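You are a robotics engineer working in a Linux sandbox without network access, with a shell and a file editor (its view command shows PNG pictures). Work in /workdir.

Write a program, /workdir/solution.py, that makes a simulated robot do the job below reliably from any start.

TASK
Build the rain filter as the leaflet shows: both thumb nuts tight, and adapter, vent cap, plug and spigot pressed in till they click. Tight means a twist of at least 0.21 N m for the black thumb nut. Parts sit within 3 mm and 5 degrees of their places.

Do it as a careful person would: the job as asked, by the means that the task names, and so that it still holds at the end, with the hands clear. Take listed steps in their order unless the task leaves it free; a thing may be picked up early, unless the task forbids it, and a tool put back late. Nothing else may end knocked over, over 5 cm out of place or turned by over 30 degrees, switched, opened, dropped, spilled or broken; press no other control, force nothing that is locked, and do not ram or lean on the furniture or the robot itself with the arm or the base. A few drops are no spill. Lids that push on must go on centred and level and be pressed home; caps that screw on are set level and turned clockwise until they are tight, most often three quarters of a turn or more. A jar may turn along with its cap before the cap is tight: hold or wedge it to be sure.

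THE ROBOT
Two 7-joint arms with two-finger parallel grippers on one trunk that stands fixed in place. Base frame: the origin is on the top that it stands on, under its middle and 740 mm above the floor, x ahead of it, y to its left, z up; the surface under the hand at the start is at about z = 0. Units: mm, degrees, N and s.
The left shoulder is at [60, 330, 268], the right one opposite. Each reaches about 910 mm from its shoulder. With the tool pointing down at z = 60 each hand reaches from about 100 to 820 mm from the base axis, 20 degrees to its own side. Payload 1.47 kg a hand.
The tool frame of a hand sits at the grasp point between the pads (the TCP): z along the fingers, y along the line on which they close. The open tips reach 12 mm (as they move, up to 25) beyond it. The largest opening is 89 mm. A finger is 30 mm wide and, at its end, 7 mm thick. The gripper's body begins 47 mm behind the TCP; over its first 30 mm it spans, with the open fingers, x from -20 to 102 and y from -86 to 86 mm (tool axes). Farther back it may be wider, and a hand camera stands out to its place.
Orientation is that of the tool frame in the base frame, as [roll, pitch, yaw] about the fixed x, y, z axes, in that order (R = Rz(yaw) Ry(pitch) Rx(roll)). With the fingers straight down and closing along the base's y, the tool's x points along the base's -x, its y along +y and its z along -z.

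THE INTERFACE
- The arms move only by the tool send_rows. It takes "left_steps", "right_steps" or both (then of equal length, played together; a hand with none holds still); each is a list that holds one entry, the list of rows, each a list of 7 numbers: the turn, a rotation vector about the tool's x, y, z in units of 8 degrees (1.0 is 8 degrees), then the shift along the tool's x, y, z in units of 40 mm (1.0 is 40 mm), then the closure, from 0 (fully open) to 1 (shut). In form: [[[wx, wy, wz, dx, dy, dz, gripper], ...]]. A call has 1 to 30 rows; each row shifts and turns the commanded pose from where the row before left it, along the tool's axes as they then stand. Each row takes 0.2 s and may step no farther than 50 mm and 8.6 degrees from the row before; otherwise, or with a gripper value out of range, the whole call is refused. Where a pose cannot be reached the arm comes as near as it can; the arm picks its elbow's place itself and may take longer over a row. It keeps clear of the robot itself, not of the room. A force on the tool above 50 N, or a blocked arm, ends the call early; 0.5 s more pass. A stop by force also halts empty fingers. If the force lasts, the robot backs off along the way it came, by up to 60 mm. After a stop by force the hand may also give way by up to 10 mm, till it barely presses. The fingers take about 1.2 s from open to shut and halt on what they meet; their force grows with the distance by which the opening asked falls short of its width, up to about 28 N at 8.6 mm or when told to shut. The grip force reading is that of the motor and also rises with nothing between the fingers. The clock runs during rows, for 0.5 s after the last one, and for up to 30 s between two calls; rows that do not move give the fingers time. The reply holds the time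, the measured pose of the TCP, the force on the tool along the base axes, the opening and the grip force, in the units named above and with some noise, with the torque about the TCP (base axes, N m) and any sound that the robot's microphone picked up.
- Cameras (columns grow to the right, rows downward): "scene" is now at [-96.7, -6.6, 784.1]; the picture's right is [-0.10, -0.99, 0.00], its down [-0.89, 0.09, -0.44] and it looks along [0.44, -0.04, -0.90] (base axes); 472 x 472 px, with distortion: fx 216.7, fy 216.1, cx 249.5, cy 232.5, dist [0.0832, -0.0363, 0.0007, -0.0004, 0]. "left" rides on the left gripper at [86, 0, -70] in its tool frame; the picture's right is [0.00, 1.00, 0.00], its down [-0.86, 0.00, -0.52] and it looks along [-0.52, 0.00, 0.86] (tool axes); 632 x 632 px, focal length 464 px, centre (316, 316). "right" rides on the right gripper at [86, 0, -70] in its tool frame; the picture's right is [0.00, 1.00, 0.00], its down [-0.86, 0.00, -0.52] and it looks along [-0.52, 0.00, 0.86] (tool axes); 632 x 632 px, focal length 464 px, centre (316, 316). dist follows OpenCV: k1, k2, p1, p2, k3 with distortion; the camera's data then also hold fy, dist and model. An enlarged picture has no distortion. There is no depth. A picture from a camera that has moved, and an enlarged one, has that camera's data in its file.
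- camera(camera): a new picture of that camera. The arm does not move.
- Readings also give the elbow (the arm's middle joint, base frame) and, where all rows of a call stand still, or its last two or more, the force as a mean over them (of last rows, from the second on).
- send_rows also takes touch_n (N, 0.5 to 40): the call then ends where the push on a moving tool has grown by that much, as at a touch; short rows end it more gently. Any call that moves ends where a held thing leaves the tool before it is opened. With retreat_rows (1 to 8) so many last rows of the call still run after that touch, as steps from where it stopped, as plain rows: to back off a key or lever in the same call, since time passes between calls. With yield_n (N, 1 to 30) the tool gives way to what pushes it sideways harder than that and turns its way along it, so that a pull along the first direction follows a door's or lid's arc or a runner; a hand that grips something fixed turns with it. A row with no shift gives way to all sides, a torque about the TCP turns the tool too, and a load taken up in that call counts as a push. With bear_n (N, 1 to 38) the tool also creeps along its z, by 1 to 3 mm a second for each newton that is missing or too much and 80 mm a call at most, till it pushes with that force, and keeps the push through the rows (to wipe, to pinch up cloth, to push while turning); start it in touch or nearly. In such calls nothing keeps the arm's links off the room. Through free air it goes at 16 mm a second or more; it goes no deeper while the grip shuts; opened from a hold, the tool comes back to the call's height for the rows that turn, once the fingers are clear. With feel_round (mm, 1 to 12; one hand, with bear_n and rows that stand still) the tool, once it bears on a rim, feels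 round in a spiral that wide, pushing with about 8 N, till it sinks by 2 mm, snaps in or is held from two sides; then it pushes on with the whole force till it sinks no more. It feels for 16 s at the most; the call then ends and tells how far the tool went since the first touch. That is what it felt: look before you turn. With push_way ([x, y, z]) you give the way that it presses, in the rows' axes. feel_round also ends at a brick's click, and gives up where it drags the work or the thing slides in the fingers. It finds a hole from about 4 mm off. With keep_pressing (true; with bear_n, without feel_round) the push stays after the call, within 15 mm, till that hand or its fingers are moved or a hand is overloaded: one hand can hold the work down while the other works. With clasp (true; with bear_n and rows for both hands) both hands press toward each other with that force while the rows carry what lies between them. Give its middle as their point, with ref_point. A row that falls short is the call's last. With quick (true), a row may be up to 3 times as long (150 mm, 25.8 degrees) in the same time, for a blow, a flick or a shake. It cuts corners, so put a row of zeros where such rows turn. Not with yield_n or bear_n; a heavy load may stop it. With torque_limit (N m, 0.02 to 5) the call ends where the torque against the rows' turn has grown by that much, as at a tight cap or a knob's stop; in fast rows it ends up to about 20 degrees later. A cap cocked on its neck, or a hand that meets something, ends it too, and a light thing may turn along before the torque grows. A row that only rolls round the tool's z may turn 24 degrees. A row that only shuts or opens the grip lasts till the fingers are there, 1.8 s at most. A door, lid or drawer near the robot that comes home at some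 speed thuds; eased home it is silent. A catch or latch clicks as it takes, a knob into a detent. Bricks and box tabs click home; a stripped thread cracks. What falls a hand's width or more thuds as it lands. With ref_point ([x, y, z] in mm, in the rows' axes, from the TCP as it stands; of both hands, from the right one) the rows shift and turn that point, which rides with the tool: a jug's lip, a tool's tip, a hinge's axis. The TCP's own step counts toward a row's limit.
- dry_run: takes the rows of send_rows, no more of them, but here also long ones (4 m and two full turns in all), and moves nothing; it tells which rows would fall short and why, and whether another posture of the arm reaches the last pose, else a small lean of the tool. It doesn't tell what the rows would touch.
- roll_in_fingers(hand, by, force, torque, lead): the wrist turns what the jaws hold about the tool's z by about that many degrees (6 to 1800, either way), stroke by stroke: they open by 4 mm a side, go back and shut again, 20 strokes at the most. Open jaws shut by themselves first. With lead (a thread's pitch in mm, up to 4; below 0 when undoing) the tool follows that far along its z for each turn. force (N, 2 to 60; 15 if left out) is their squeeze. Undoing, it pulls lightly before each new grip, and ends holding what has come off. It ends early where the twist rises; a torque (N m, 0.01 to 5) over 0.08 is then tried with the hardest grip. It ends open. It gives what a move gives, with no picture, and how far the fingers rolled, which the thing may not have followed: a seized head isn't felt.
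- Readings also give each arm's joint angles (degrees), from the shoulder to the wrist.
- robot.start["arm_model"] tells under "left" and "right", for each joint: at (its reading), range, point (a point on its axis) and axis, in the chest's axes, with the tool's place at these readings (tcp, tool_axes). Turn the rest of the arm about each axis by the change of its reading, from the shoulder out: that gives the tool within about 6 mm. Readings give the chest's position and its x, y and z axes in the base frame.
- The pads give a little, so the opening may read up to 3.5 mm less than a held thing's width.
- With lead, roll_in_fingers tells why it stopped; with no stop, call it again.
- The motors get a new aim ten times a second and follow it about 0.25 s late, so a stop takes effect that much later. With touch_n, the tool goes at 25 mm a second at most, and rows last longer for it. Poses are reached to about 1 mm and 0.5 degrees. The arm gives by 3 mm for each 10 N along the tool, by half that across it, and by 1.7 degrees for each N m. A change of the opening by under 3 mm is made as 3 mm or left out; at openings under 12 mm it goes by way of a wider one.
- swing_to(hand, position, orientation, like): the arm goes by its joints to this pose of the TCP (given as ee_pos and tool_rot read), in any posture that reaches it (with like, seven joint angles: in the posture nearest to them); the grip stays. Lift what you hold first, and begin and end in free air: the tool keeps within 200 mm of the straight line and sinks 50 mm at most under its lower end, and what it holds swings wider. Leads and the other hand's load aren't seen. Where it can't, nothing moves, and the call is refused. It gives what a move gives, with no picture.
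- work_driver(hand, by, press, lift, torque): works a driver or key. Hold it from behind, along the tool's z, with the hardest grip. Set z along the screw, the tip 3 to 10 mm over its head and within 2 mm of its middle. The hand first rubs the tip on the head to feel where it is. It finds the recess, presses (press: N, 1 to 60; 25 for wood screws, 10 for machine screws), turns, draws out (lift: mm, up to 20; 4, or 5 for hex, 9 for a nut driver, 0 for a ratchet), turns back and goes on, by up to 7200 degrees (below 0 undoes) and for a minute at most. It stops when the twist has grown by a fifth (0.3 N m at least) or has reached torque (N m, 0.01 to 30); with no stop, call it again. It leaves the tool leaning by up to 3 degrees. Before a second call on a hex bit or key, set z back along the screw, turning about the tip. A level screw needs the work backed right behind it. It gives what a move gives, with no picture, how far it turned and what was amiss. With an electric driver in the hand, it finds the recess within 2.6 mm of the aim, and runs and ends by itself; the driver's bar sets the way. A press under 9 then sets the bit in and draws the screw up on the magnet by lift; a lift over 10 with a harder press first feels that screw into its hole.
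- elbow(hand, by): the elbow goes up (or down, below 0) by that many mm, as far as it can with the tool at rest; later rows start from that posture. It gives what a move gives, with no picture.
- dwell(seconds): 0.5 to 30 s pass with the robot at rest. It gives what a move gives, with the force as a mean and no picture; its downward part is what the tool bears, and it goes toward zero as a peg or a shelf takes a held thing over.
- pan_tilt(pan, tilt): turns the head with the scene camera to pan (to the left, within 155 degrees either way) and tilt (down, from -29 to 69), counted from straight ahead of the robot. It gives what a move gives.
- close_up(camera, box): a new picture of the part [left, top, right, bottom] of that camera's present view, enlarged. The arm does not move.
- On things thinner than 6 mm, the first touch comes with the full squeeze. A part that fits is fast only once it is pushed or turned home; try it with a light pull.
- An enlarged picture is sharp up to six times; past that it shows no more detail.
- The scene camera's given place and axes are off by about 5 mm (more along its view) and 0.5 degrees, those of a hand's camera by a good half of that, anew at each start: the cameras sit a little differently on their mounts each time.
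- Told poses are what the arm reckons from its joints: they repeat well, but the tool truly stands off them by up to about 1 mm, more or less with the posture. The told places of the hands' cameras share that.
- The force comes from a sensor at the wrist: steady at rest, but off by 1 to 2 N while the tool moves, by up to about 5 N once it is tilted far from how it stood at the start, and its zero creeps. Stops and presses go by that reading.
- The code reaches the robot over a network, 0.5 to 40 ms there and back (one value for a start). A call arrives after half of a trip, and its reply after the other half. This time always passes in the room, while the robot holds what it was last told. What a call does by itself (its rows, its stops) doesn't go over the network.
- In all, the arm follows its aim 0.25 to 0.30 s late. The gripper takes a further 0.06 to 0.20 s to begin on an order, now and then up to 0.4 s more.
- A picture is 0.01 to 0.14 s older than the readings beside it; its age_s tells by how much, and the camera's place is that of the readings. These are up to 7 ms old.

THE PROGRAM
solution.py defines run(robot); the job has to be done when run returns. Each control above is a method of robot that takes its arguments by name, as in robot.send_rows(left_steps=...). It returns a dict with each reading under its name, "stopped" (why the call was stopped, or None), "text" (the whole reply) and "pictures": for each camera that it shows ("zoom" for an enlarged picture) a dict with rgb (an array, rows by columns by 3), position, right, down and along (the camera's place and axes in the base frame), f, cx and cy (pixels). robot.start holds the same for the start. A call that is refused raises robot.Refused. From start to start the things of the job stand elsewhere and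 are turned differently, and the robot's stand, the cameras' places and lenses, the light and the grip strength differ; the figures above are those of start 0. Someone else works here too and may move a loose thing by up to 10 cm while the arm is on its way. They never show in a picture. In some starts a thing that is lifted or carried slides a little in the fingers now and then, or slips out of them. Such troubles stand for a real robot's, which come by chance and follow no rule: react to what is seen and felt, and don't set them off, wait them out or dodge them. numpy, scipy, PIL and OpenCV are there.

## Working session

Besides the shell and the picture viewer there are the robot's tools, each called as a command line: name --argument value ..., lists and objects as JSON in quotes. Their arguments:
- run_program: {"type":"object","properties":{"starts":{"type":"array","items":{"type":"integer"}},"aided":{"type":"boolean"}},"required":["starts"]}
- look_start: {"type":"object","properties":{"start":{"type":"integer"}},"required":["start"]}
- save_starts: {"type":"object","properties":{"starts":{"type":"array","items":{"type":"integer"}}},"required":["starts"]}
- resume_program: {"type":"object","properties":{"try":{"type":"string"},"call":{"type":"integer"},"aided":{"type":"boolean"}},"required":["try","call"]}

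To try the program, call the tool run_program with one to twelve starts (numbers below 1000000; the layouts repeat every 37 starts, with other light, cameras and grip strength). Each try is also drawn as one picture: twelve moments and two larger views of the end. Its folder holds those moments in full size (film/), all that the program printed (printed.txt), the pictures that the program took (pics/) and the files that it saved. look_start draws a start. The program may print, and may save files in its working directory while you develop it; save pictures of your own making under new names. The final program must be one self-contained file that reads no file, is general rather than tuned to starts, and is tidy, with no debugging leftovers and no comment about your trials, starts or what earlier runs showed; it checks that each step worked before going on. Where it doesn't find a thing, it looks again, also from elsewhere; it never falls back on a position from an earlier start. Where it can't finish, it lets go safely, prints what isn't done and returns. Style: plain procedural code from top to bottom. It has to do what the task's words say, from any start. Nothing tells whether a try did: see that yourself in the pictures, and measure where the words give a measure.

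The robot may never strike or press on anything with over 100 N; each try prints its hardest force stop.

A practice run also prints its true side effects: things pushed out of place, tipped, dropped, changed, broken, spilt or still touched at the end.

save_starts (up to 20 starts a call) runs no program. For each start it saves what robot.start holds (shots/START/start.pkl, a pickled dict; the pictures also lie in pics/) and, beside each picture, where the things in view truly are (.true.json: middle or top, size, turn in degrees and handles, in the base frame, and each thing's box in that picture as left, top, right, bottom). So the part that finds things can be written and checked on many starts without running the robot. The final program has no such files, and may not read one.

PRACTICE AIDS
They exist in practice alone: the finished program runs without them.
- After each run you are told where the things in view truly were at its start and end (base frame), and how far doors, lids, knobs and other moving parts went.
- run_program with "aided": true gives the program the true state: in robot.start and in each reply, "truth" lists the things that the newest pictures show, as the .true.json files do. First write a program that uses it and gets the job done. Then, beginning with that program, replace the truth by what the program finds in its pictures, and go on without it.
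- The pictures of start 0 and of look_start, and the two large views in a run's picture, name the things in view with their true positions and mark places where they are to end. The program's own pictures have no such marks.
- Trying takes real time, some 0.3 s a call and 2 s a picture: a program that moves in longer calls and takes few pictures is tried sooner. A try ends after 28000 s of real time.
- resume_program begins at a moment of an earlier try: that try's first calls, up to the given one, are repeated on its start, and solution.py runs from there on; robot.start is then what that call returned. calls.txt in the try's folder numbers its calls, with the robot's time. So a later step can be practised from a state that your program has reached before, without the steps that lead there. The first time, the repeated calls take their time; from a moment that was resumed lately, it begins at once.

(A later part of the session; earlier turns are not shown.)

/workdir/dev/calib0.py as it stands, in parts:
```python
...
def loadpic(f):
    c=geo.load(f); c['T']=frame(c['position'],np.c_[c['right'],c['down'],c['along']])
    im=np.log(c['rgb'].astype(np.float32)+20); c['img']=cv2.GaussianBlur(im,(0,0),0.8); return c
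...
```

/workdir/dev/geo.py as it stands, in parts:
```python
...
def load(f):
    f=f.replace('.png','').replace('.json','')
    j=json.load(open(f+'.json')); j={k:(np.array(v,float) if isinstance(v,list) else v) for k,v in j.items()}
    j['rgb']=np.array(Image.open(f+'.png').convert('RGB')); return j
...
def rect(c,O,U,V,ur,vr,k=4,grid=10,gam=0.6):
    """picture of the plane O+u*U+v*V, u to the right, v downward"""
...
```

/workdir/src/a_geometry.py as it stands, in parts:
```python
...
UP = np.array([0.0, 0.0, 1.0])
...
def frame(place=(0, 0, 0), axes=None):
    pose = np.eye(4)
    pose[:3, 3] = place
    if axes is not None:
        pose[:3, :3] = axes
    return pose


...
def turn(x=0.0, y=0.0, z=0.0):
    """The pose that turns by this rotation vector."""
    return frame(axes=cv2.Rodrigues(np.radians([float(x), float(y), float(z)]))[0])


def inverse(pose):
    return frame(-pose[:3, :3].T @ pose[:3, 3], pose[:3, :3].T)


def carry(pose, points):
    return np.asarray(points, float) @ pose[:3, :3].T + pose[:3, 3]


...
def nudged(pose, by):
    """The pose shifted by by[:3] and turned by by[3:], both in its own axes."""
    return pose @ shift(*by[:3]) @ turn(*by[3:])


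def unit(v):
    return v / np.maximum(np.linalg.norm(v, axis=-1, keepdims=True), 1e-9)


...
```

View /workdir/v/a.png

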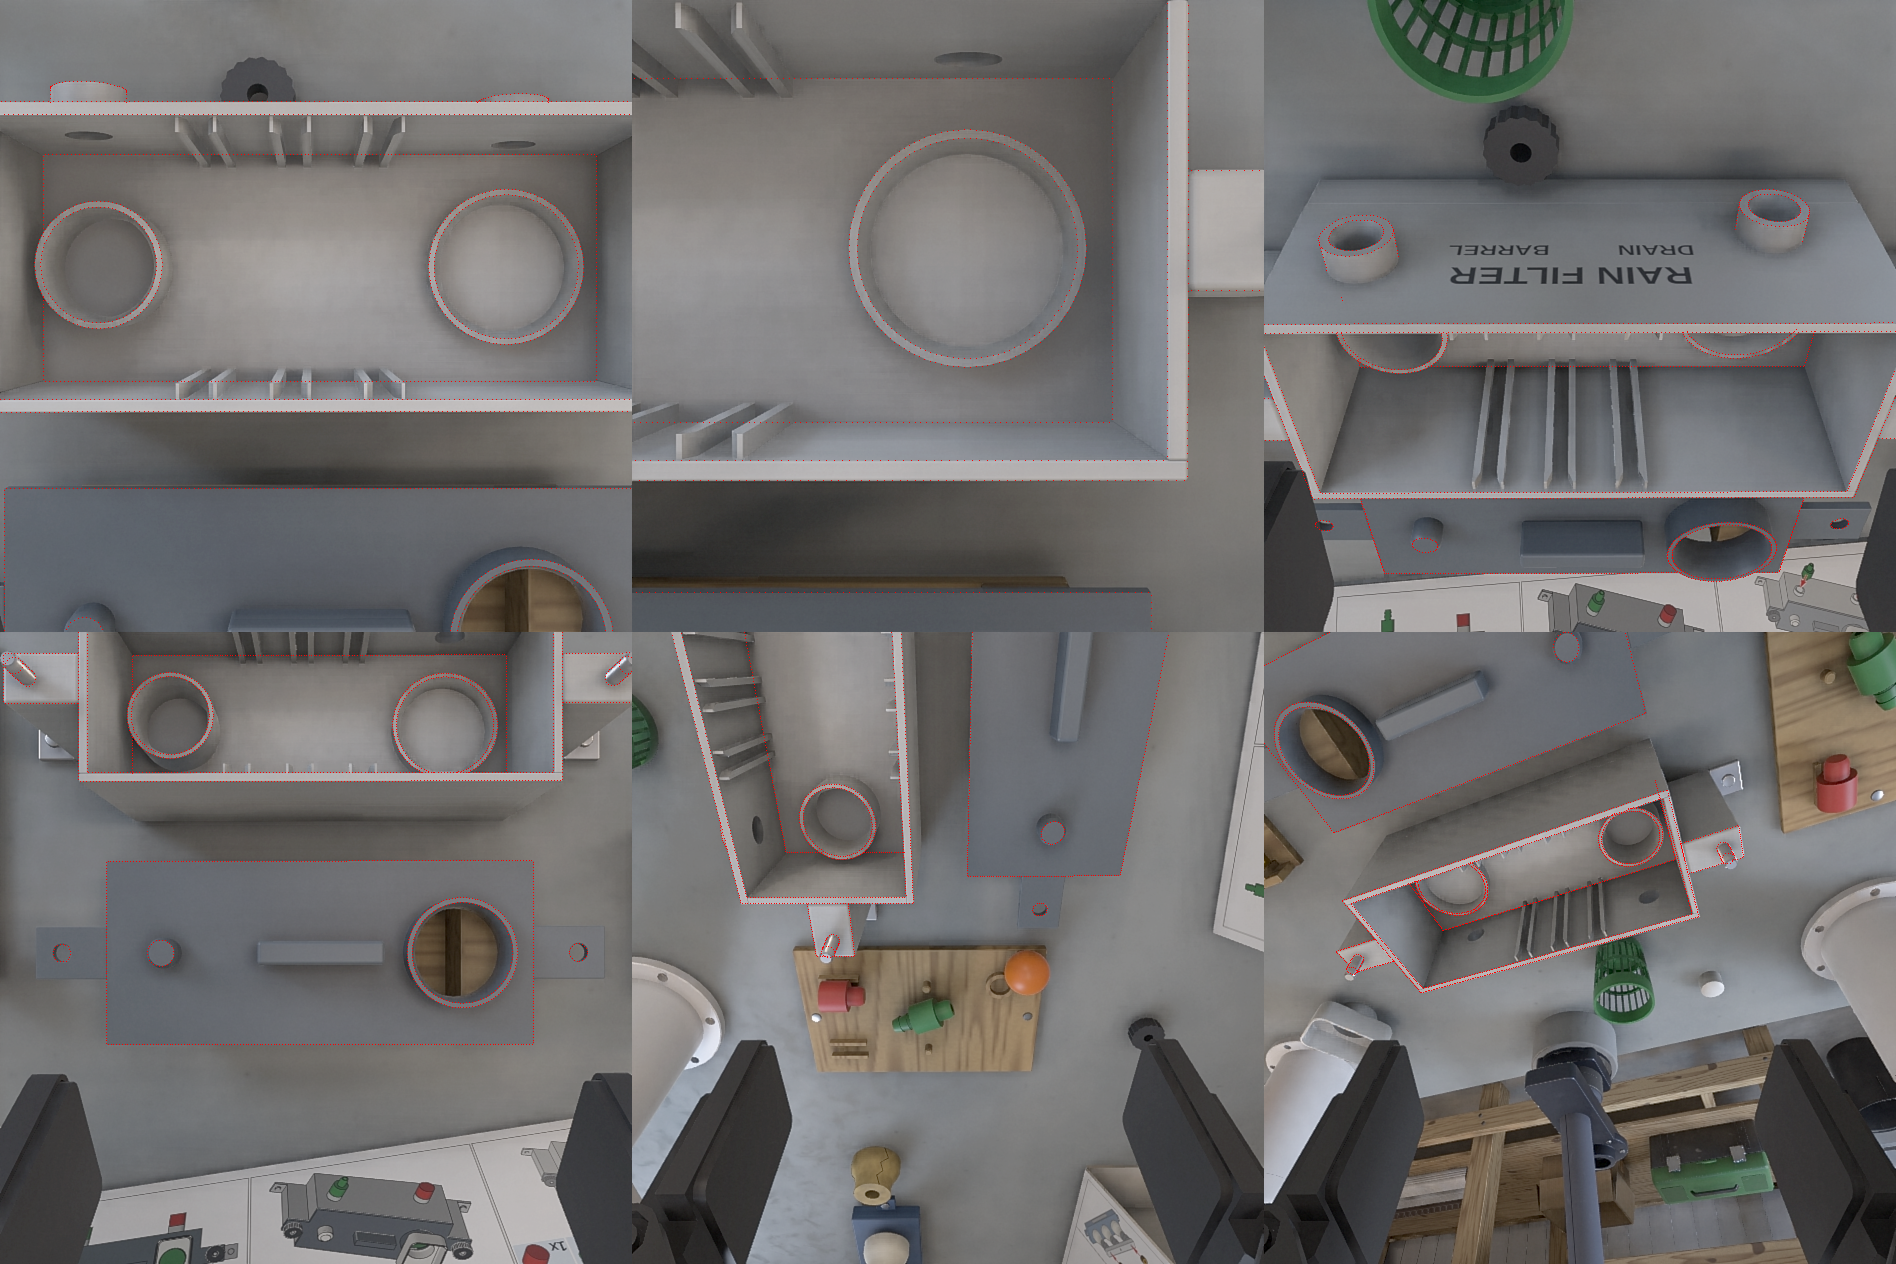

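```bash
cd /workdir; cat > /tmp/m.py <<'EOF'
import sys; sys.path[:0]=['dev','src']
from calib0 import *
d,cal=pickle.load(open('dev/cal0.pkl','rb')); D=nudged(np.eye(4),cal)
def L(n,run='004_start0'):
    c=loadpic(f'runs/{run}/pics/{n}'); T=c['T']@D; c['position']=T[:3,3]; c['right'],c['down'],c['along']=T[:3,:3].T; return c
a=geo.rect(L('025_zoom'),(260+39,-60,0),(0,1,0),(0,0,-1),(-55,40),(-100,-10),7,5)
b=geo.rect(L('006_zoom'),(260,-60,94),(0,1,0),(1,0,0),(-55,40),(-45,45),7,5)
c=geo.rect(L('035_zoom'),(390,-60,77.5),(0,1,0),(1,0,0),(-45,50),(-45,45),7,5)
e=geo.rect(L('041_zoom'),(242,-292,25.5),(0,1,0),(1,0,0),(-45,50),(-45,45),7,5)
an=np.radians(22);f=geo.rect(L('041_zoom'),(307,-318,21.5),(-np.sin(an),np.cos(an),0),(np.cos(an),np.sin(an),0),(-45,50),(-45,45),7,5)
g=geo.rect(L('062_zoom'),(116,-92,0),(1,0,0),(0,0,-1),(-45,50),(-80,10),7,5)
Image.fromarray(np.vstack([np.hstack([a,b,c]),np.hstack([e,f,g])])).save('v/a.png')
EOF
python3 /tmp/m.py
```

```text
(no output)
```

View /workdir/v/a.png

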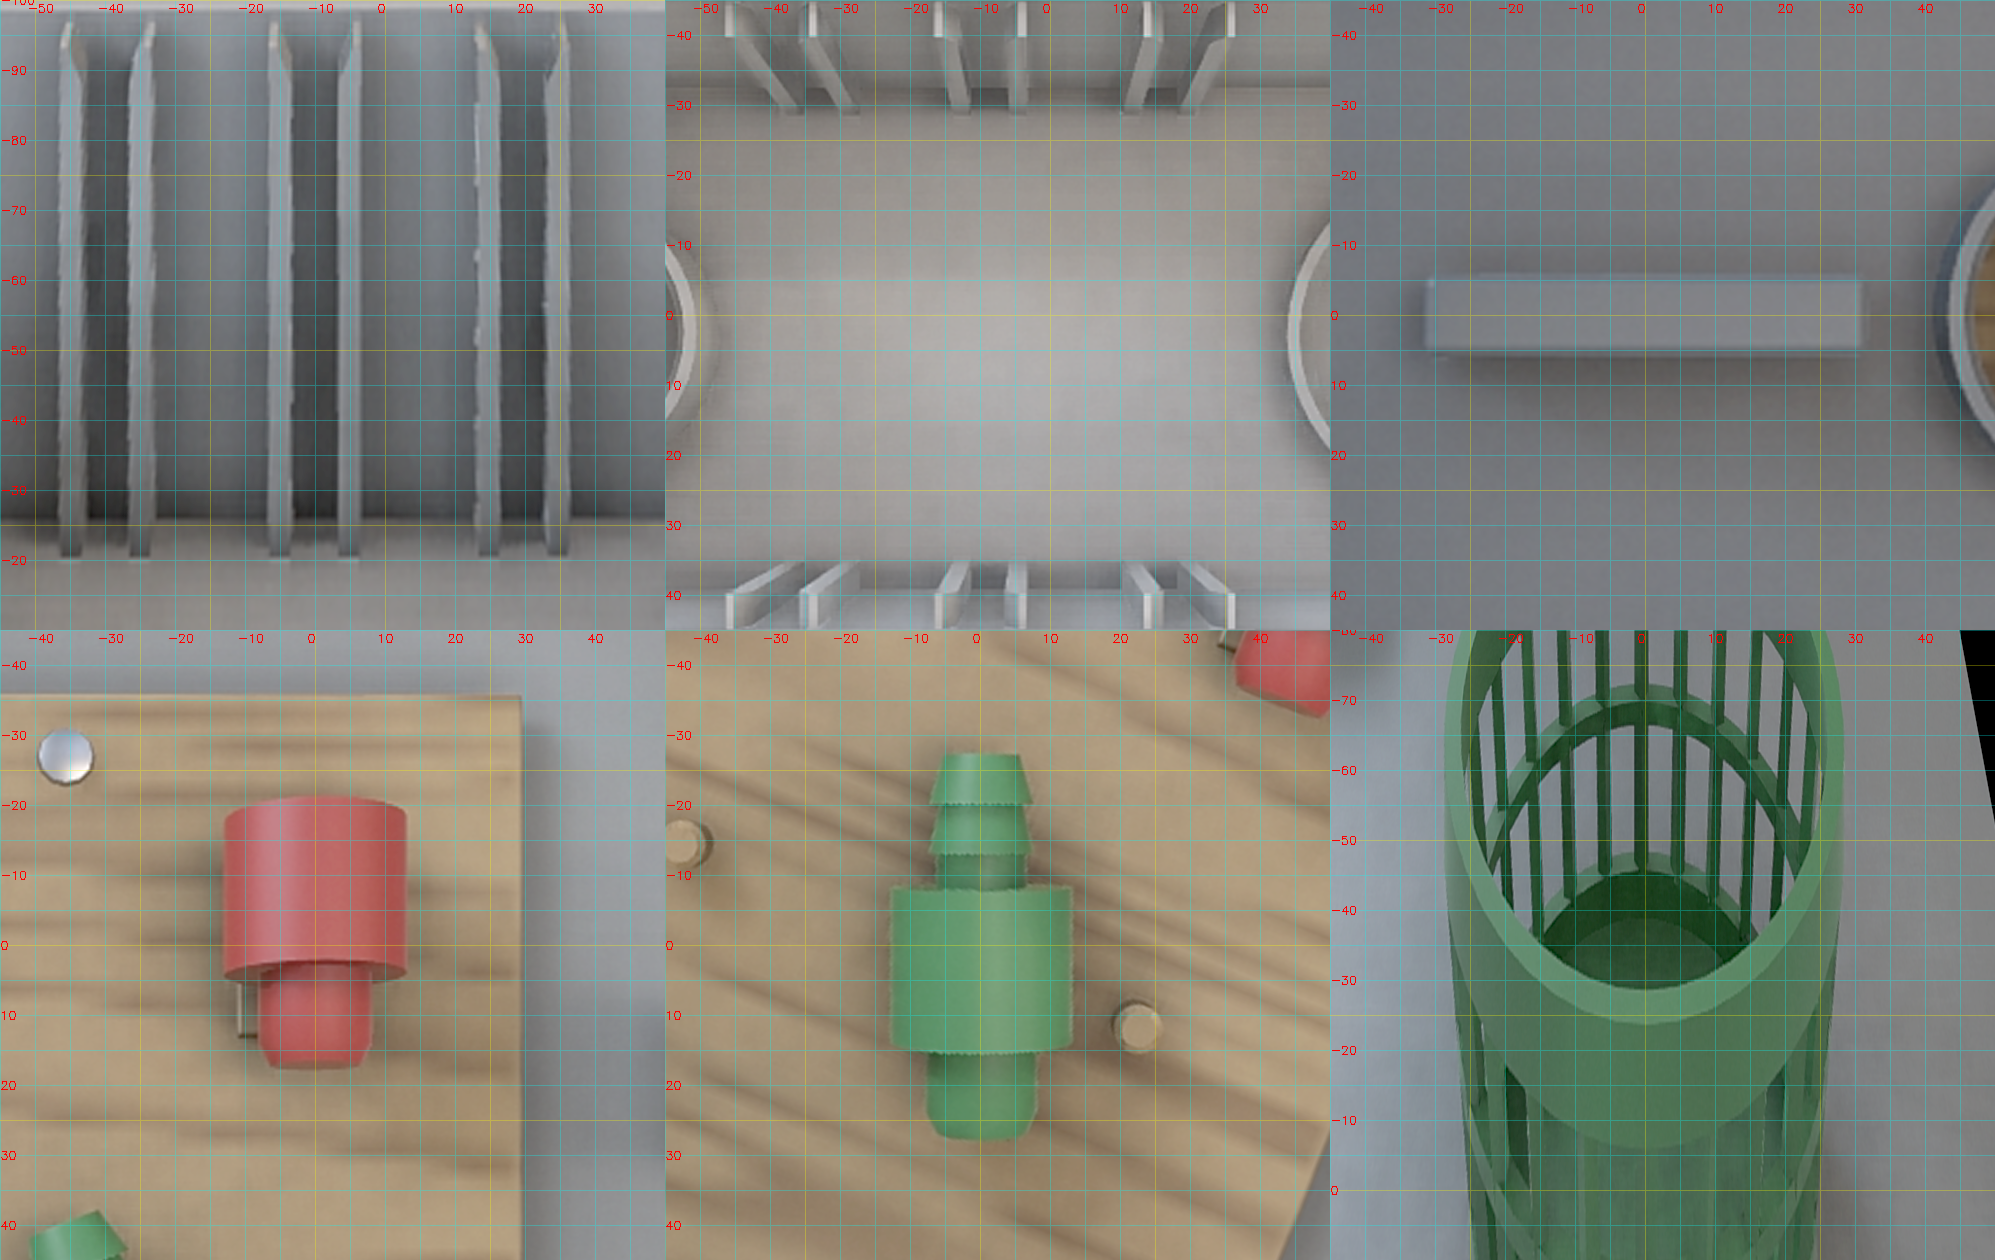

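```bash
cd /workdir; cat > src/c_arm.py <<'EOF'


# ---------------------------------------------------------------- the arms' geometry

def chain(arm, angles):
    """For each row of joint angles, how each of the seven links stands against the start."""
    change = np.radians(np.atleast_2d(angles) - arm["at"])
    links, total = [], np.eye(4)
    for k in range(7):
        cross = np.cross(np.eye(3), arm["axis"][k])
        step = np.tile(np.eye(4), (len(change), 1, 1))
        step[:, :3, :3] += np.sin(change[:, k, None, None]) * cross + (1 - np.cos(change[:, k, None, None])) * (cross @ cross)
        step[:, :3, 3] = arm["point"][k] - step[:, :3, :3] @ arm["point"][k]
        total = total @ step
        links.append(total)
    return np.stack(links, 1)


def tool_poses(arm, angles):
    return chain(arm, angles)[:, 6] @ arm["tool"]


def describe_arm(start, hand):
    """Joint axes and a string of balls that wraps the links, as they stand at the start."""
    model = start["arm_model"][hand]
    chest = frame(start["chest position"], np.transpose(start["chest axes"]))
    point, axis = carry(chest, model["point"]), unit(np.array(model["axis"]) @ chest[:3, :3].T)
    arm = dict(at=np.array(model["at"]), range=np.array(model["range"]), point=point, axis=axis,
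               tool=frame(start[hand + "_ee_pos"], Rotation.from_euler("xyz", start[hand + "_tool_rot"], degrees=True).as_matrix()))
    shoulder, top, elbow, wrist, knuckle = point[1], point[2], point[3], point[4], point[6]
    upper, fore = unit(top - shoulder), axis[4] * np.sign(axis[4] @ (wrist - elbow))
    bend = wrist - fore * (fore @ (wrist - elbow))
    spans = [(0, shoulder - 120 * UP, shoulder, 48), (0, shoulder, shoulder + 20 * axis[1], 48),
             (1, shoulder + 70 * axis[1], shoulder + 70 * axis[1] + 50 * upper, 48),
             (1, shoulder + 70 * axis[1] + 50 * upper, shoulder + 150 * upper, 48),
             (2, shoulder + 180 * upper, elbow, 48), (3, elbow - 60 * axis[3], bend - 40 * axis[3] + 60 * fore, 46),
             (3, bend - 40 * axis[3] + 60 * fore, bend + 140 * fore, 44),
             (4, bend + 170 * fore, wrist - 100 * fore, 42), (4, wrist - 100 * fore, wrist + 45 * axis[5], 40),
             (5, wrist, knuckle, 44), (5, knuckle, knuckle - 80 * arm["tool"][:3, 2], 44)]
    balls = []
    for link, begin, end, radius in spans:
        for part in np.linspace(0, 1, int(np.linalg.norm(end - begin) / 45) + 2):
            balls.append([link, radius, *(begin + part * (end - begin))])
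    balls = np.array(balls)
    arm.update(ball_link=balls[:, 0].astype(int), ball_radius=balls[:, 1], ball_place=balls[:, 2:])
    return arm


def link_balls(arm, angles):
    links = chain(arm, angles)[:, arm["ball_link"]]
    return np.einsum("nbij,bj->nbi", links[..., :3, :3], arm["ball_place"]) + links[..., :3, 3]
EOF
cat > /tmp/m.py <<'EOF'
import sys; sys.path[:0]=['dev','src']
exec(open('src/a_geometry.py').read()); exec(open('src/c_arm.py').read())
import pickle
from PIL import Image
ims=[]
for s in [0,5,16,25,11,20]:
    st=pickle.load(open(f'shots/{s}/start.pkl','rb')); c=st['pictures']['scene']
    T=frame(c['position'],np.c_[c['right'],c['down'],c['along']]); k=1.4
    im=cv2.resize(c['rgb'],None,fx=k,fy=k)
    for h in('left','right'):
        arm=describe_arm(st,h); B=link_balls(arm,arm['at'])[0]
        for b,r,l in zip(B,arm['ball_radius'],arm['ball_link']):
            e=carry(inverse(T),b); a=unit(np.cross(e,[1,0,0])); bb=unit(np.cross(e,a)); t=np.linspace(0,6.3,40)[:,None]
            P=e+r*(np.cos(t)*a+np.sin(t)*bb)
            if P[:,2].min()<0.35*np.linalg.norm(e): continue
            q=cv2.projectPoints(P,np.zeros(3),np.zeros(3),np.array([[c['f'],0,c['cx']],[0,c['fy'],c['cy']],[0,0,1]]),c['dist'])[0][:,0]*k
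            cv2.polylines(im,[q.astype(np.int32)],True,[(255,0,0),(0,200,0),(0,0,255),(255,160,0),(255,0,255),(0,200,200)][l],1)
    ims.append(im[:480])
Image.fromarray(np.vstack([np.hstack(ims[:3]),np.hstack(ims[3:])])).save('v/a.png')
for s in range(37):
    st=pickle.load(open(f'shots/{s}/start.pkl','rb')); print(s,st['left_ee_pos'],st['left_tool_rot'],st['right_ee_pos'],st['right_tool_rot'],st['arm_model']['left']['point'][0],st['pictures']['left']['f'],st['pictures']['scene']['f'],st['left_grip_width'])
EOF
python3 /tmp/m.py
```

```text
0 [461.9, 25.6, 324.5] [179.9, -0.1, -179.9] [338.9, -315.2, 372.4] [-179.9, -0.1, -179.9] [60.0, 330.0, 0.0] 463.8 216.7 88.8
1 [376.3, 108.9, 295.0] [-179.9, 0.1, 180.0] [373.1, -274.3, 312.5] [180.0, 0.1, -180.0] [60.0, 330.0, 0.0] 463.8 233.8 88.8
2 [390.4, -29.3, 292.7] [179.9, -0.1, -179.9] [466.7, -476.5, 343.2] [179.9, 0.0, -179.9] [60.0, 330.0, 0.0] 463.8 225.7 88.9
3 [358.7, 155.9, 328.3] [-180.0, 0.2, 179.9] [364.6, -142.3, 389.1] [179.9, 0.0, 180.0] [60.0, 330.0, 0.0] 463.8 221.2 88.8
4 [373.9, 271.6, 348.0] [179.9, -0.1, 179.9] [380.6, -92.7, 396.1] [-179.9, 0.1, -180.0] [60.0, 330.0, 0.0] 463.8 216.8 88.8
5 [367.5, 135.0, 345.3] [180.0, 0.0, 180.0] [405.0, -223.6, 308.9] [-179.9, 0.0, -180.0] [60.0, 330.0, 0.0] 463.8 218.0 88.8
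6 [319.3, -32.5, 372.4] [-179.9, 0.1, -179.9] [446.5, -462.0, 353.8] [179.9, 0.1, -180.0] [60.0, 330.0, 0.0] 463.8 217.2 88.8
7 [384.8, 72.2, 300.9] [-180.0, 0.0, 180.0] [359.9, -291.1, 341.8] [-180.0, 0.0, 180.0] [60.0, 330.0, 0.0] 463.8 231.0 88.9
8 [346.3, 183.4, 347.4] [-180.0, 0.0, -180.0] [360.4, -154.1, 371.3] [180.0, 0.0, 180.0] [60.0, 330.0, 0.0] 463.8 217.8 88.8
9 [366.0, 139.1, 381.9] [180.0, 0.0, -179.9] [356.6, -162.1, 323.7] [-179.9, 0.0, -179.9] [60.0, 330.0, 0.0] 463.8 221.0 88.8
10 [391.6, -0.6, 384.9] [180.0, 0.1, 179.9] [407.2, -400.8, 364.2] [-180.0, 0.0, -180.0] [60.0, 330.0, 0.0] 463.8 225.3 88.7
11 [311.2, 380.7, 393.9] [180.0, 0.0, 180.0] [391.2, 23.9, 377.5] [-180.0, 0.1, -180.0] [60.0, 330.0, 0.0] 463.8 217.7 88.8
12 [366.4, 140.0, 367.3] [-180.0, -0.1, -179.8] [351.7, -171.3, 329.0] [180.0, 0.1, -179.6] [60.0, 330.0, 0.0] 463.8 222.4 88.8
13 [439.4, 269.6, 329.5] [-180.0, -0.1, -179.8] [367.8, -133.6, 318.2] [180.0, 0.0, 179.9] [60.0, 330.0, 0.0] 463.8 225.8 88.8
14 [318.2, 35.3, 390.3] [-180.0, -0.1, -179.9] [376.9, -268.6, 321.5] [-180.0, 0.1, -180.0] [60.0, 330.0, 0.0] 463.8 216.1 88.7
15 [426.7, 179.1, 301.9] [-180.0, 0.1, 180.0] [381.1, -91.1, 363.0] [180.0, 0.0, -180.0] [60.0, 330.0, 0.0] 463.8 217.6 88.8
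16 [67.6, 730.2, 313.5] [-180.0, 0.0, -180.0] [388.7, 47.6, 319.6] [-179.9, 0.0, 179.9] [60.0, 330.0, 0.0] 463.8 225.1 88.9
17 [385.1, 71.6, 334.7] [-179.9, 0.0, -180.0] [399.6, -233.6, 305.6] [180.0, 0.1, -180.0] [60.0, 330.0, 0.0] 463.8 241.1 88.8
18 [462.8, 16.5, 364.2] [180.0, 0.0, -180.0] [413.2, -378.5, 298.7] [179.9, 0.1, 180.0] [60.0, 330.0, 0.0] 463.8 222.5 89.0
19 [363.9, 286.6, 332.7] [-180.0, -0.1, -179.9] [387.9, -55.3, 309.8] [180.0, 0.0, -180.0] [60.0, 330.0, 0.0] 463.8 219.6 88.7
20 [462.6, -14.9, 298.2] [180.0, 0.0, 180.0] [68.5, -730.5, 365.0] [-180.0, 0.0, -180.0] [60.0, 330.0, 0.0] 463.8 226.7 88.8
21 [388.7, -43.7, 312.5] [180.0, 0.0, 180.0] [367.7, -387.0, 304.0] [180.0, 0.0, -179.9] [60.0, 330.0, 0.0] 463.8 216.8 88.8
22 [355.6, 296.6, 354.7] [-180.0, 0.0, -179.9] [388.8, -47.8, 365.0] [-180.0, 0.0, 180.0] [60.0, 330.0, 0.0] 463.8 219.9 88.9
23 [384.1, 77.6, 347.2] [-180.0, 0.0, -180.0] [331.4, -209.0, 357.1] [179.9, -0.2, 179.9] [60.0, 330.0, 0.0] 463.8 238.8 88.9
24 [389.7, -40.6, 331.3] [-179.9, 0.0, 180.0] [431.6, -491.0, 351.7] [180.0, 0.0, -180.0] [60.0, 330.0, 0.0] 463.8 217.5 88.8
25 [388.3, -43.9, 291.7] [179.9, -0.1, -180.0] [68.5, -730.8, 380.8] [-180.0, 0.0, 180.0] [60.0, 330.0, 0.0] 463.8 217.1 88.8
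26 [338.0, 316.4, 350.2] [-180.0, 0.1, -179.9] [462.9, 13.1, 303.8] [179.9, 0.0, 179.9] [60.0, 330.0, 0.0] 463.8 219.4 88.9
27 [429.5, 461.0, 368.9] [-180.0, 0.0, 180.0] [318.2, -39.2, 372.8] [179.9, 0.0, 179.9] [60.0, 330.0, 0.0] 463.8 219.0 88.8
28 [376.6, 105.6, 297.6] [-179.9, 0.0, 180.0] [397.6, -236.0, 332.5] [-180.0, 0.0, -179.9] [60.0, 330.0, 0.0] 463.8 227.4 88.7
29 [401.1, 499.3, 326.1] [180.0, -0.1, 179.8] [388.2, 51.1, 302.6] [180.0, -0.1, 180.0] [60.0, 330.0, 0.0] 463.8 249.6 88.7
30 [374.3, 115.1, 304.9] [-180.0, 0.0, -180.0] [351.1, -175.0, 343.0] [180.0, 0.1, -180.0] [60.0, 330.0, 0.0] 463.8 217.7 88.8
31 [389.2, 250.6, 315.3] [-180.0, 0.0, 180.0] [455.8, -80.6, 383.9] [-180.0, 0.0, -180.0] [60.0, 330.0, 0.0] 463.8 232.5 88.7
32 [341.8, 191.5, 368.9] [179.9, 0.0, 180.0] [434.1, -330.0, 357.1] [180.0, 0.0, -180.0] [60.0, 330.0, 0.0] 463.8 220.1 88.8
33 [462.2, -12.9, 357.5] [179.9, -0.1, 180.0] [69.0, -730.5, 337.0] [180.0, 0.0, -179.9] [60.0, 330.0, 0.0] 463.8 219.0 88.8
34 [350.5, 511.2, 365.2] [-180.0, 0.1, -179.9] [384.1, 76.1, 361.2] [180.0, 0.0, 180.0] [60.0, 330.0, 0.0] 463.8 233.1 88.8
35 [461.8, -32.0, 313.7] [180.0, 0.0, -180.0] [419.3, -391.2, 331.2] [-180.0, 0.0, 180.0] [60.0, 330.0, 0.0] 463.8 240.6 88.8
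36 [317.2, 44.4, 397.2] [-180.0, 0.0, 180.0] [381.8, -261.6, 332.4] [-180.0, 0.0, -179.9] [60.0, 330.0, 0.0] 463.8 219.9 88.8
```

View /workdir/v/a.png

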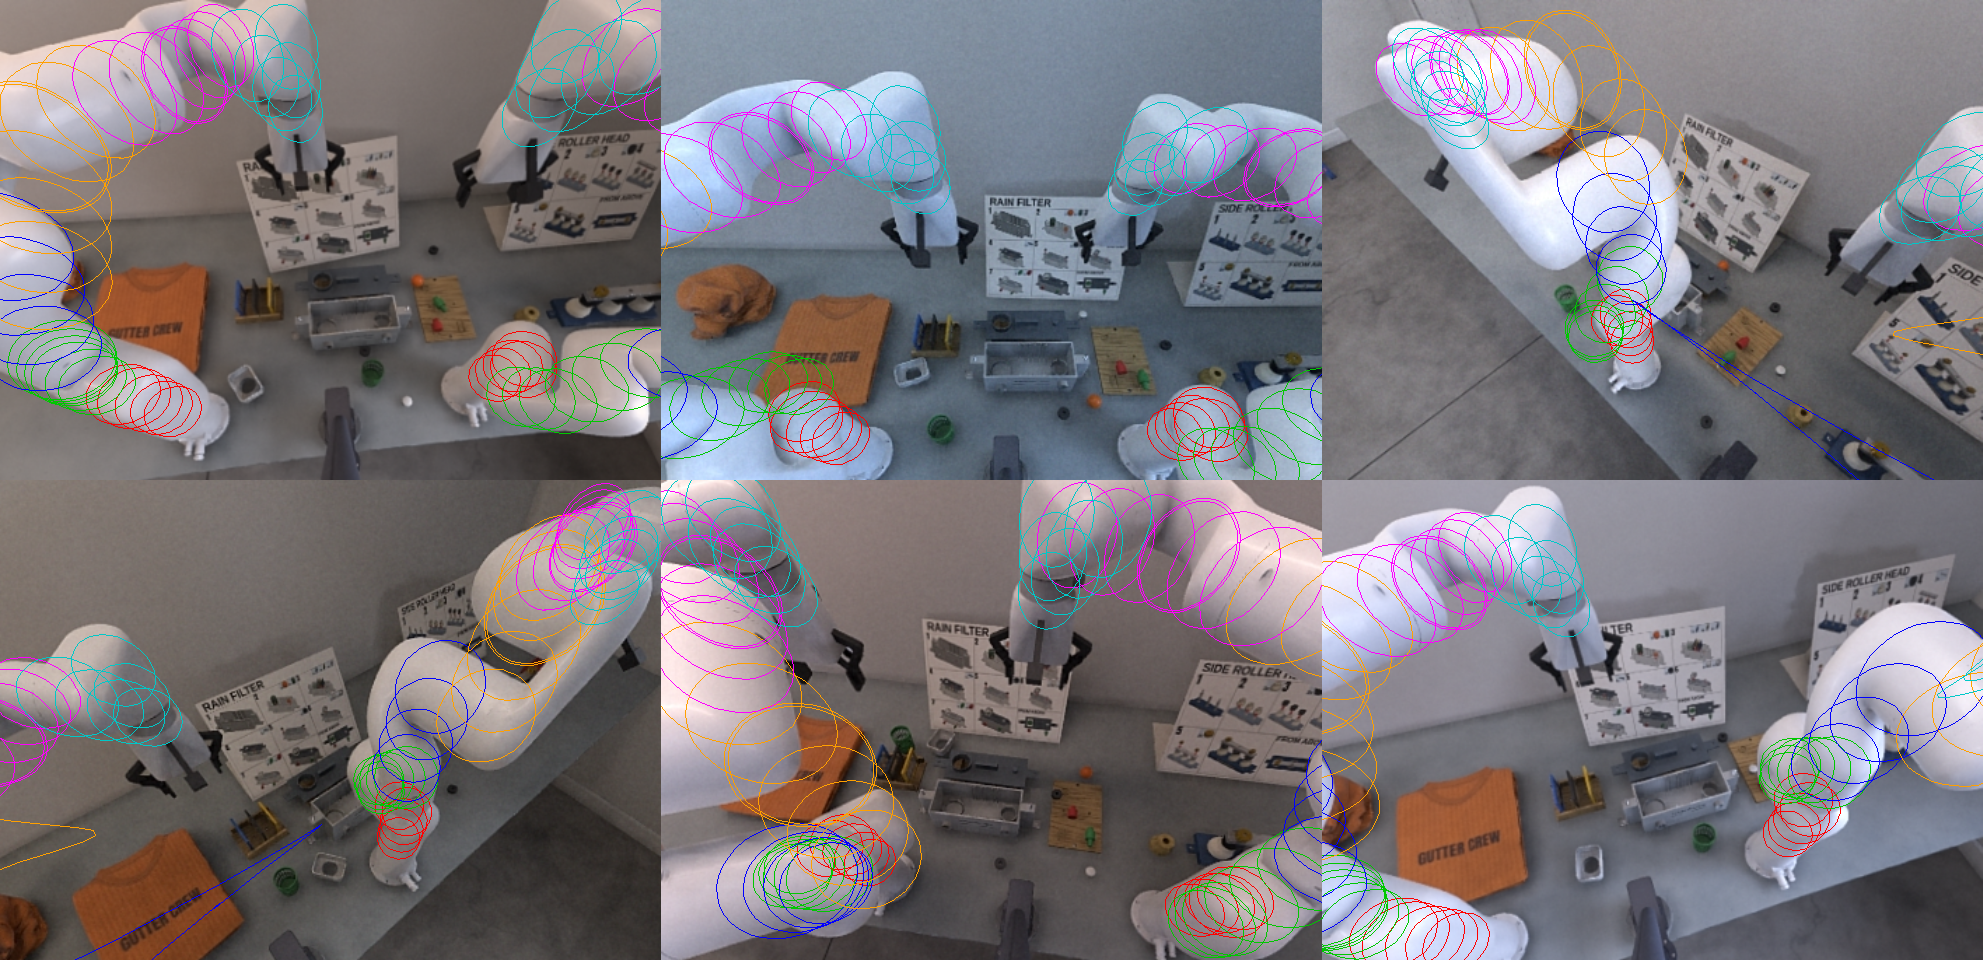

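```bash
cd /workdir; cat src/a_geometry.py src/c_arm.py > solution.py; cat >> solution.py <<'EOF'
import json
def run(robot):
    arms={h:describe_arm(robot.start,h) for h in('left','right')}
    log=[]
    def go(h,q):
        T=tool_poses(arms[h],q)[0]
        try:
            r=robot.swing_to(hand=h,position=T[:3,3].tolist(),orientation=Rotation.from_matrix(T[:3,:3]).as_euler('xyz',degrees=True).tolist(),like=q)
            print(h,q,r[h+'_joint angles'],r[h+'_ee_pos'],T[:3,3].round(1),r['time_s'])
        except robot.Refused as e: print(h,q,'refused',e)
    def snap(c):
        r=robot.dwell(seconds=0.5); robot.camera(camera=c); log.append(r['right_joint angles'])
    go('left',[0,-30,0,120,0,90,0]); go('right',[0,-30,0,120,0,90,0])
    for q in([0,-30,0,120,0,90,0],):
        T=frame((230,330,400))@turn(z=90)@turn(x=180)@turn(y=-59)
        r=robot.swing_to(hand='left',position=T[:3,3].tolist(),orientation=Rotation.from_matrix(T[:3,:3]).as_euler('xyz',degrees=True).tolist(),like=[0,-30,0,120,0,90,90]); print(r['left_joint angles'])
    snap('left')
    go('right',[90,-20,0,150,0,50,0]); snap('left')
    go('right',[-90,-20,0,110,0,90,0]); snap('left')
    go('right',[45,-60,0,160,0,80,0]); snap('left')
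    go('right',[0,30,0,90,0,60,90]); snap('left')
    robot.pan_tilt(pan=-50,tilt=50); snap('scene')
    json.dump(log,open('log.json','w'))
EOF
```

```text
(no output)
```

run_program --starts '[0]'

```text
start 0: the program ran to its end; ended at 25 s after 20 calls; force stops 0; side effects: none; picture: runs/007_start0/film.png
truly, at the start (base frame, mm): weir plate middle [365.0, 200.0, 44.0], turned -90.0 degrees; coarse screen middle [365.0, 158.0, 44.0], turned -90.0 degrees; fine screen middle [365.0, 242.0, 44.0], turned -90.0 degrees; leaf basket middle [116.0, -92.0, 36.0], turned 15.0 degrees; float ball middle [392.0, -268.0, 26.0], turned -138.0 degrees; filter lid middle [390.0, -60.0, 64.0], turned -90.0 degrees; black thumb nut middle [510.0, -347.0, 8.0], turned 134.0 degrees; black thumb nut middle [190.0, -85.0, 8.0], turned -107.0 degrees; downspout adapter middle [127.0, 223.0, 22.0], turned -59.0 degrees; vent cap middle [45.0, -172.0, 10.0], turned -71.0 degrees; drain plug middle [242.0, -292.0, 25.0], turned -90.0 degrees; hose spigot middle [307.0, -318.0, 21.0], turned -68.0 degrees; filter leaflet middle [607.0, -22.0, 133.0], turned -81.0 degrees; cracked roller middle [245.0, -550.0, 20.0], turned -90.0 degrees
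truly, at the end (base frame, mm): weir plate middle [365.0, 200.0, 44.0], turned -90.0 degrees; coarse screen middle [365.0, 158.0, 44.0], turned -90.0 degrees; fine screen middle [365.0, 242.0, 44.0], turned -90.0 degrees; leaf basket middle [116.0, -92.0, 36.0], turned 15.0 degrees; float ball middle [392.0, -268.0, 26.0], turned -138.0 degrees; filter lid middle [390.0, -60.0, 64.0], turned -90.0 degrees; black thumb nut middle [510.0, -347.0, 8.0], turned 134.0 degrees; black thumb nut middle [190.0, -85.0, 8.0], turned -107.0 degrees; downspout adapter middle [127.0, 223.0, 22.0], turned -59.0 degrees; vent cap middle [45.0, -172.0, 10.0], turned -71.0 degrees; drain plug middle [242.0, -292.0, 25.0], turned -90.0 degrees; hose spigot middle [307.0, -318.0, 21.0], turned -68.0 degrees; filter leaflet middle [607.0, -22.0, 133.0], turned -81.0 degrees; folded crew t-shirt middle [358.0, 488.0, 29.0], turned -89.0 degrees; folded crew t-shirt middle [365.0, 491.0, 9.0], turned -91.0 degrees
left [0, -30, 0, 120, 0, 90, 0] [-0.3, -30.2, 0.2, 120.2, 0.1, 89.8, -0.1] [377.4, 330.1, 378.4] [377.5 330.2 378.6] 3.5
right [0, -30, 0, 120, 0, 90, 0] [0.4, -30.0, -0.3, 120.0, -0.1, 89.8, 0.4] [377.9, -329.8, 378.8] [ 377.6 -329.5  378.7] 7.1
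[-10.7, -46.0, -30.6, 136.3, 31.8, 114.2, 68.7]
right [90, -20, 0, 150, 0, 50, 0] refused it found no way there; nothing moved
right [-90, -20, 0, 110, 0, 90, 0] [-86.5, -19.9, -2.6, 109.8, -1.0, 90.3, 1.0] [60.0, -697.5, 392.3] [  60.6 -697.3  392. ] 13.8
right [45, -60, 0, 160, 0, 80, 0] [45.3, -60.0, -0.2, 160.0, -0.1, 80.1, 0.3] [200.1, -188.8, 229.9] [ 200.8 -188.9  230.1] 18.2
right [0, 30, 0, 90, 0, 60, 90] [0.2, 29.9, -0.1, 90.1, -0.1, 59.7, 90.1] [663.7, -329.3, 144.7] [ 663.7 -329.5  144.6] 21.7
```

```bash
cd /workdir; python3 - <<'EOF'
import re
s=open('src/c_arm.py').read()
a=s.index('    spans = ['); b=s.index('    balls = []')
s=s[:a]+'''    side = 1 if hand == "right" else -1
    shoulder_side, elbow_side, wrist_side = side * axis[1], -side * axis[3], side * axis[5]
    spans = [(0, shoulder - 120 * UP, shoulder, 47),
             (1, shoulder + 80 * shoulder_side, shoulder + 75 * shoulder_side + 70 * upper, 48),
             (1, shoulder + 55 * shoulder_side + 100 * upper, shoulder + 150 * upper, 47),
             (2, shoulder + 190 * upper, elbow, 46),
             (3, elbow + 70 * elbow_side, bend + 60 * elbow_side + 60 * fore, 44),
             (3, bend + 40 * elbow_side + 90 * fore, bend + 140 * fore, 44),
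             (4, bend + 180 * fore, wrist - 100 * fore, 42),
             (4, wrist - 70 * fore + 30 * wrist_side, wrist + 45 * wrist_side, 36),
             (5, wrist, knuckle, 42), (5, knuckle, knuckle + 80 * arm["tool"][:3, 2], 42)]
'''+s[b:]
open('src/c_arm.py','w').write(s)
EOF
cat > /tmp/m.py <<'EOF'
import sys; sys.path[:0]=['dev','src']
exec(open('src/a_geometry.py').read()); exec(open('src/c_arm.py').read())
import pickle,glob,json,geo
from PIL import Image
ims=[];st=pickle.load(open(f'shots/0/start.pkl','rb')); arm=describe_arm(st,'right')
for f,q0 in zip(sorted(glob.glob('runs/007_start0/pics/*.png'))[3:],json.load(open('runs/007_start0/log.json'))):
    c=geo.load(f)
    T=frame(c['position'],np.c_[c['right'],c['down'],c['along']]); k=632/c['rgb'].shape[0]
    im=cv2.resize(c['rgb'],None,fx=k,fy=k); im=(255*(im/255.)**0.7).astype(np.uint8)
    B=link_balls(arm,q0)[0]
    for b,r,l in zip(B,arm['ball_radius'],arm['ball_link']):
        e=carry(inverse(T),b); a=unit(np.cross(e,[1,0,0])); bb=unit(np.cross(e,a)); t=np.linspace(0,6.3,40)[:,None]
        P=e+r*(np.cos(t)*a+np.sin(t)*bb)
        if P[:,2].min()<0.55*np.linalg.norm(e): continue
        q=cv2.projectPoints(P,np.zeros(3),np.zeros(3),np.array([[c['f'],0,c['cx']],[0,c.get('fy',c['f']),c['cy']],[0,0,1]]),c.get('dist',np.zeros(5)))[0][:,0]*k
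        cv2.polylines(im,[q.astype(np.int32)],True,[(255,0,0),(0,200,0),(0,0,255),(255,160,0),(255,0,255),(0,200,200)][l],1)
    ims.append(im[::-1,::-1] if k==1 else im)
Image.fromarray(np.vstack([np.hstack(ims[:3]),np.hstack(ims[3:])])).save('v/a.png')
EOF
python3 /tmp/m.py
```

```text
(no output)
```

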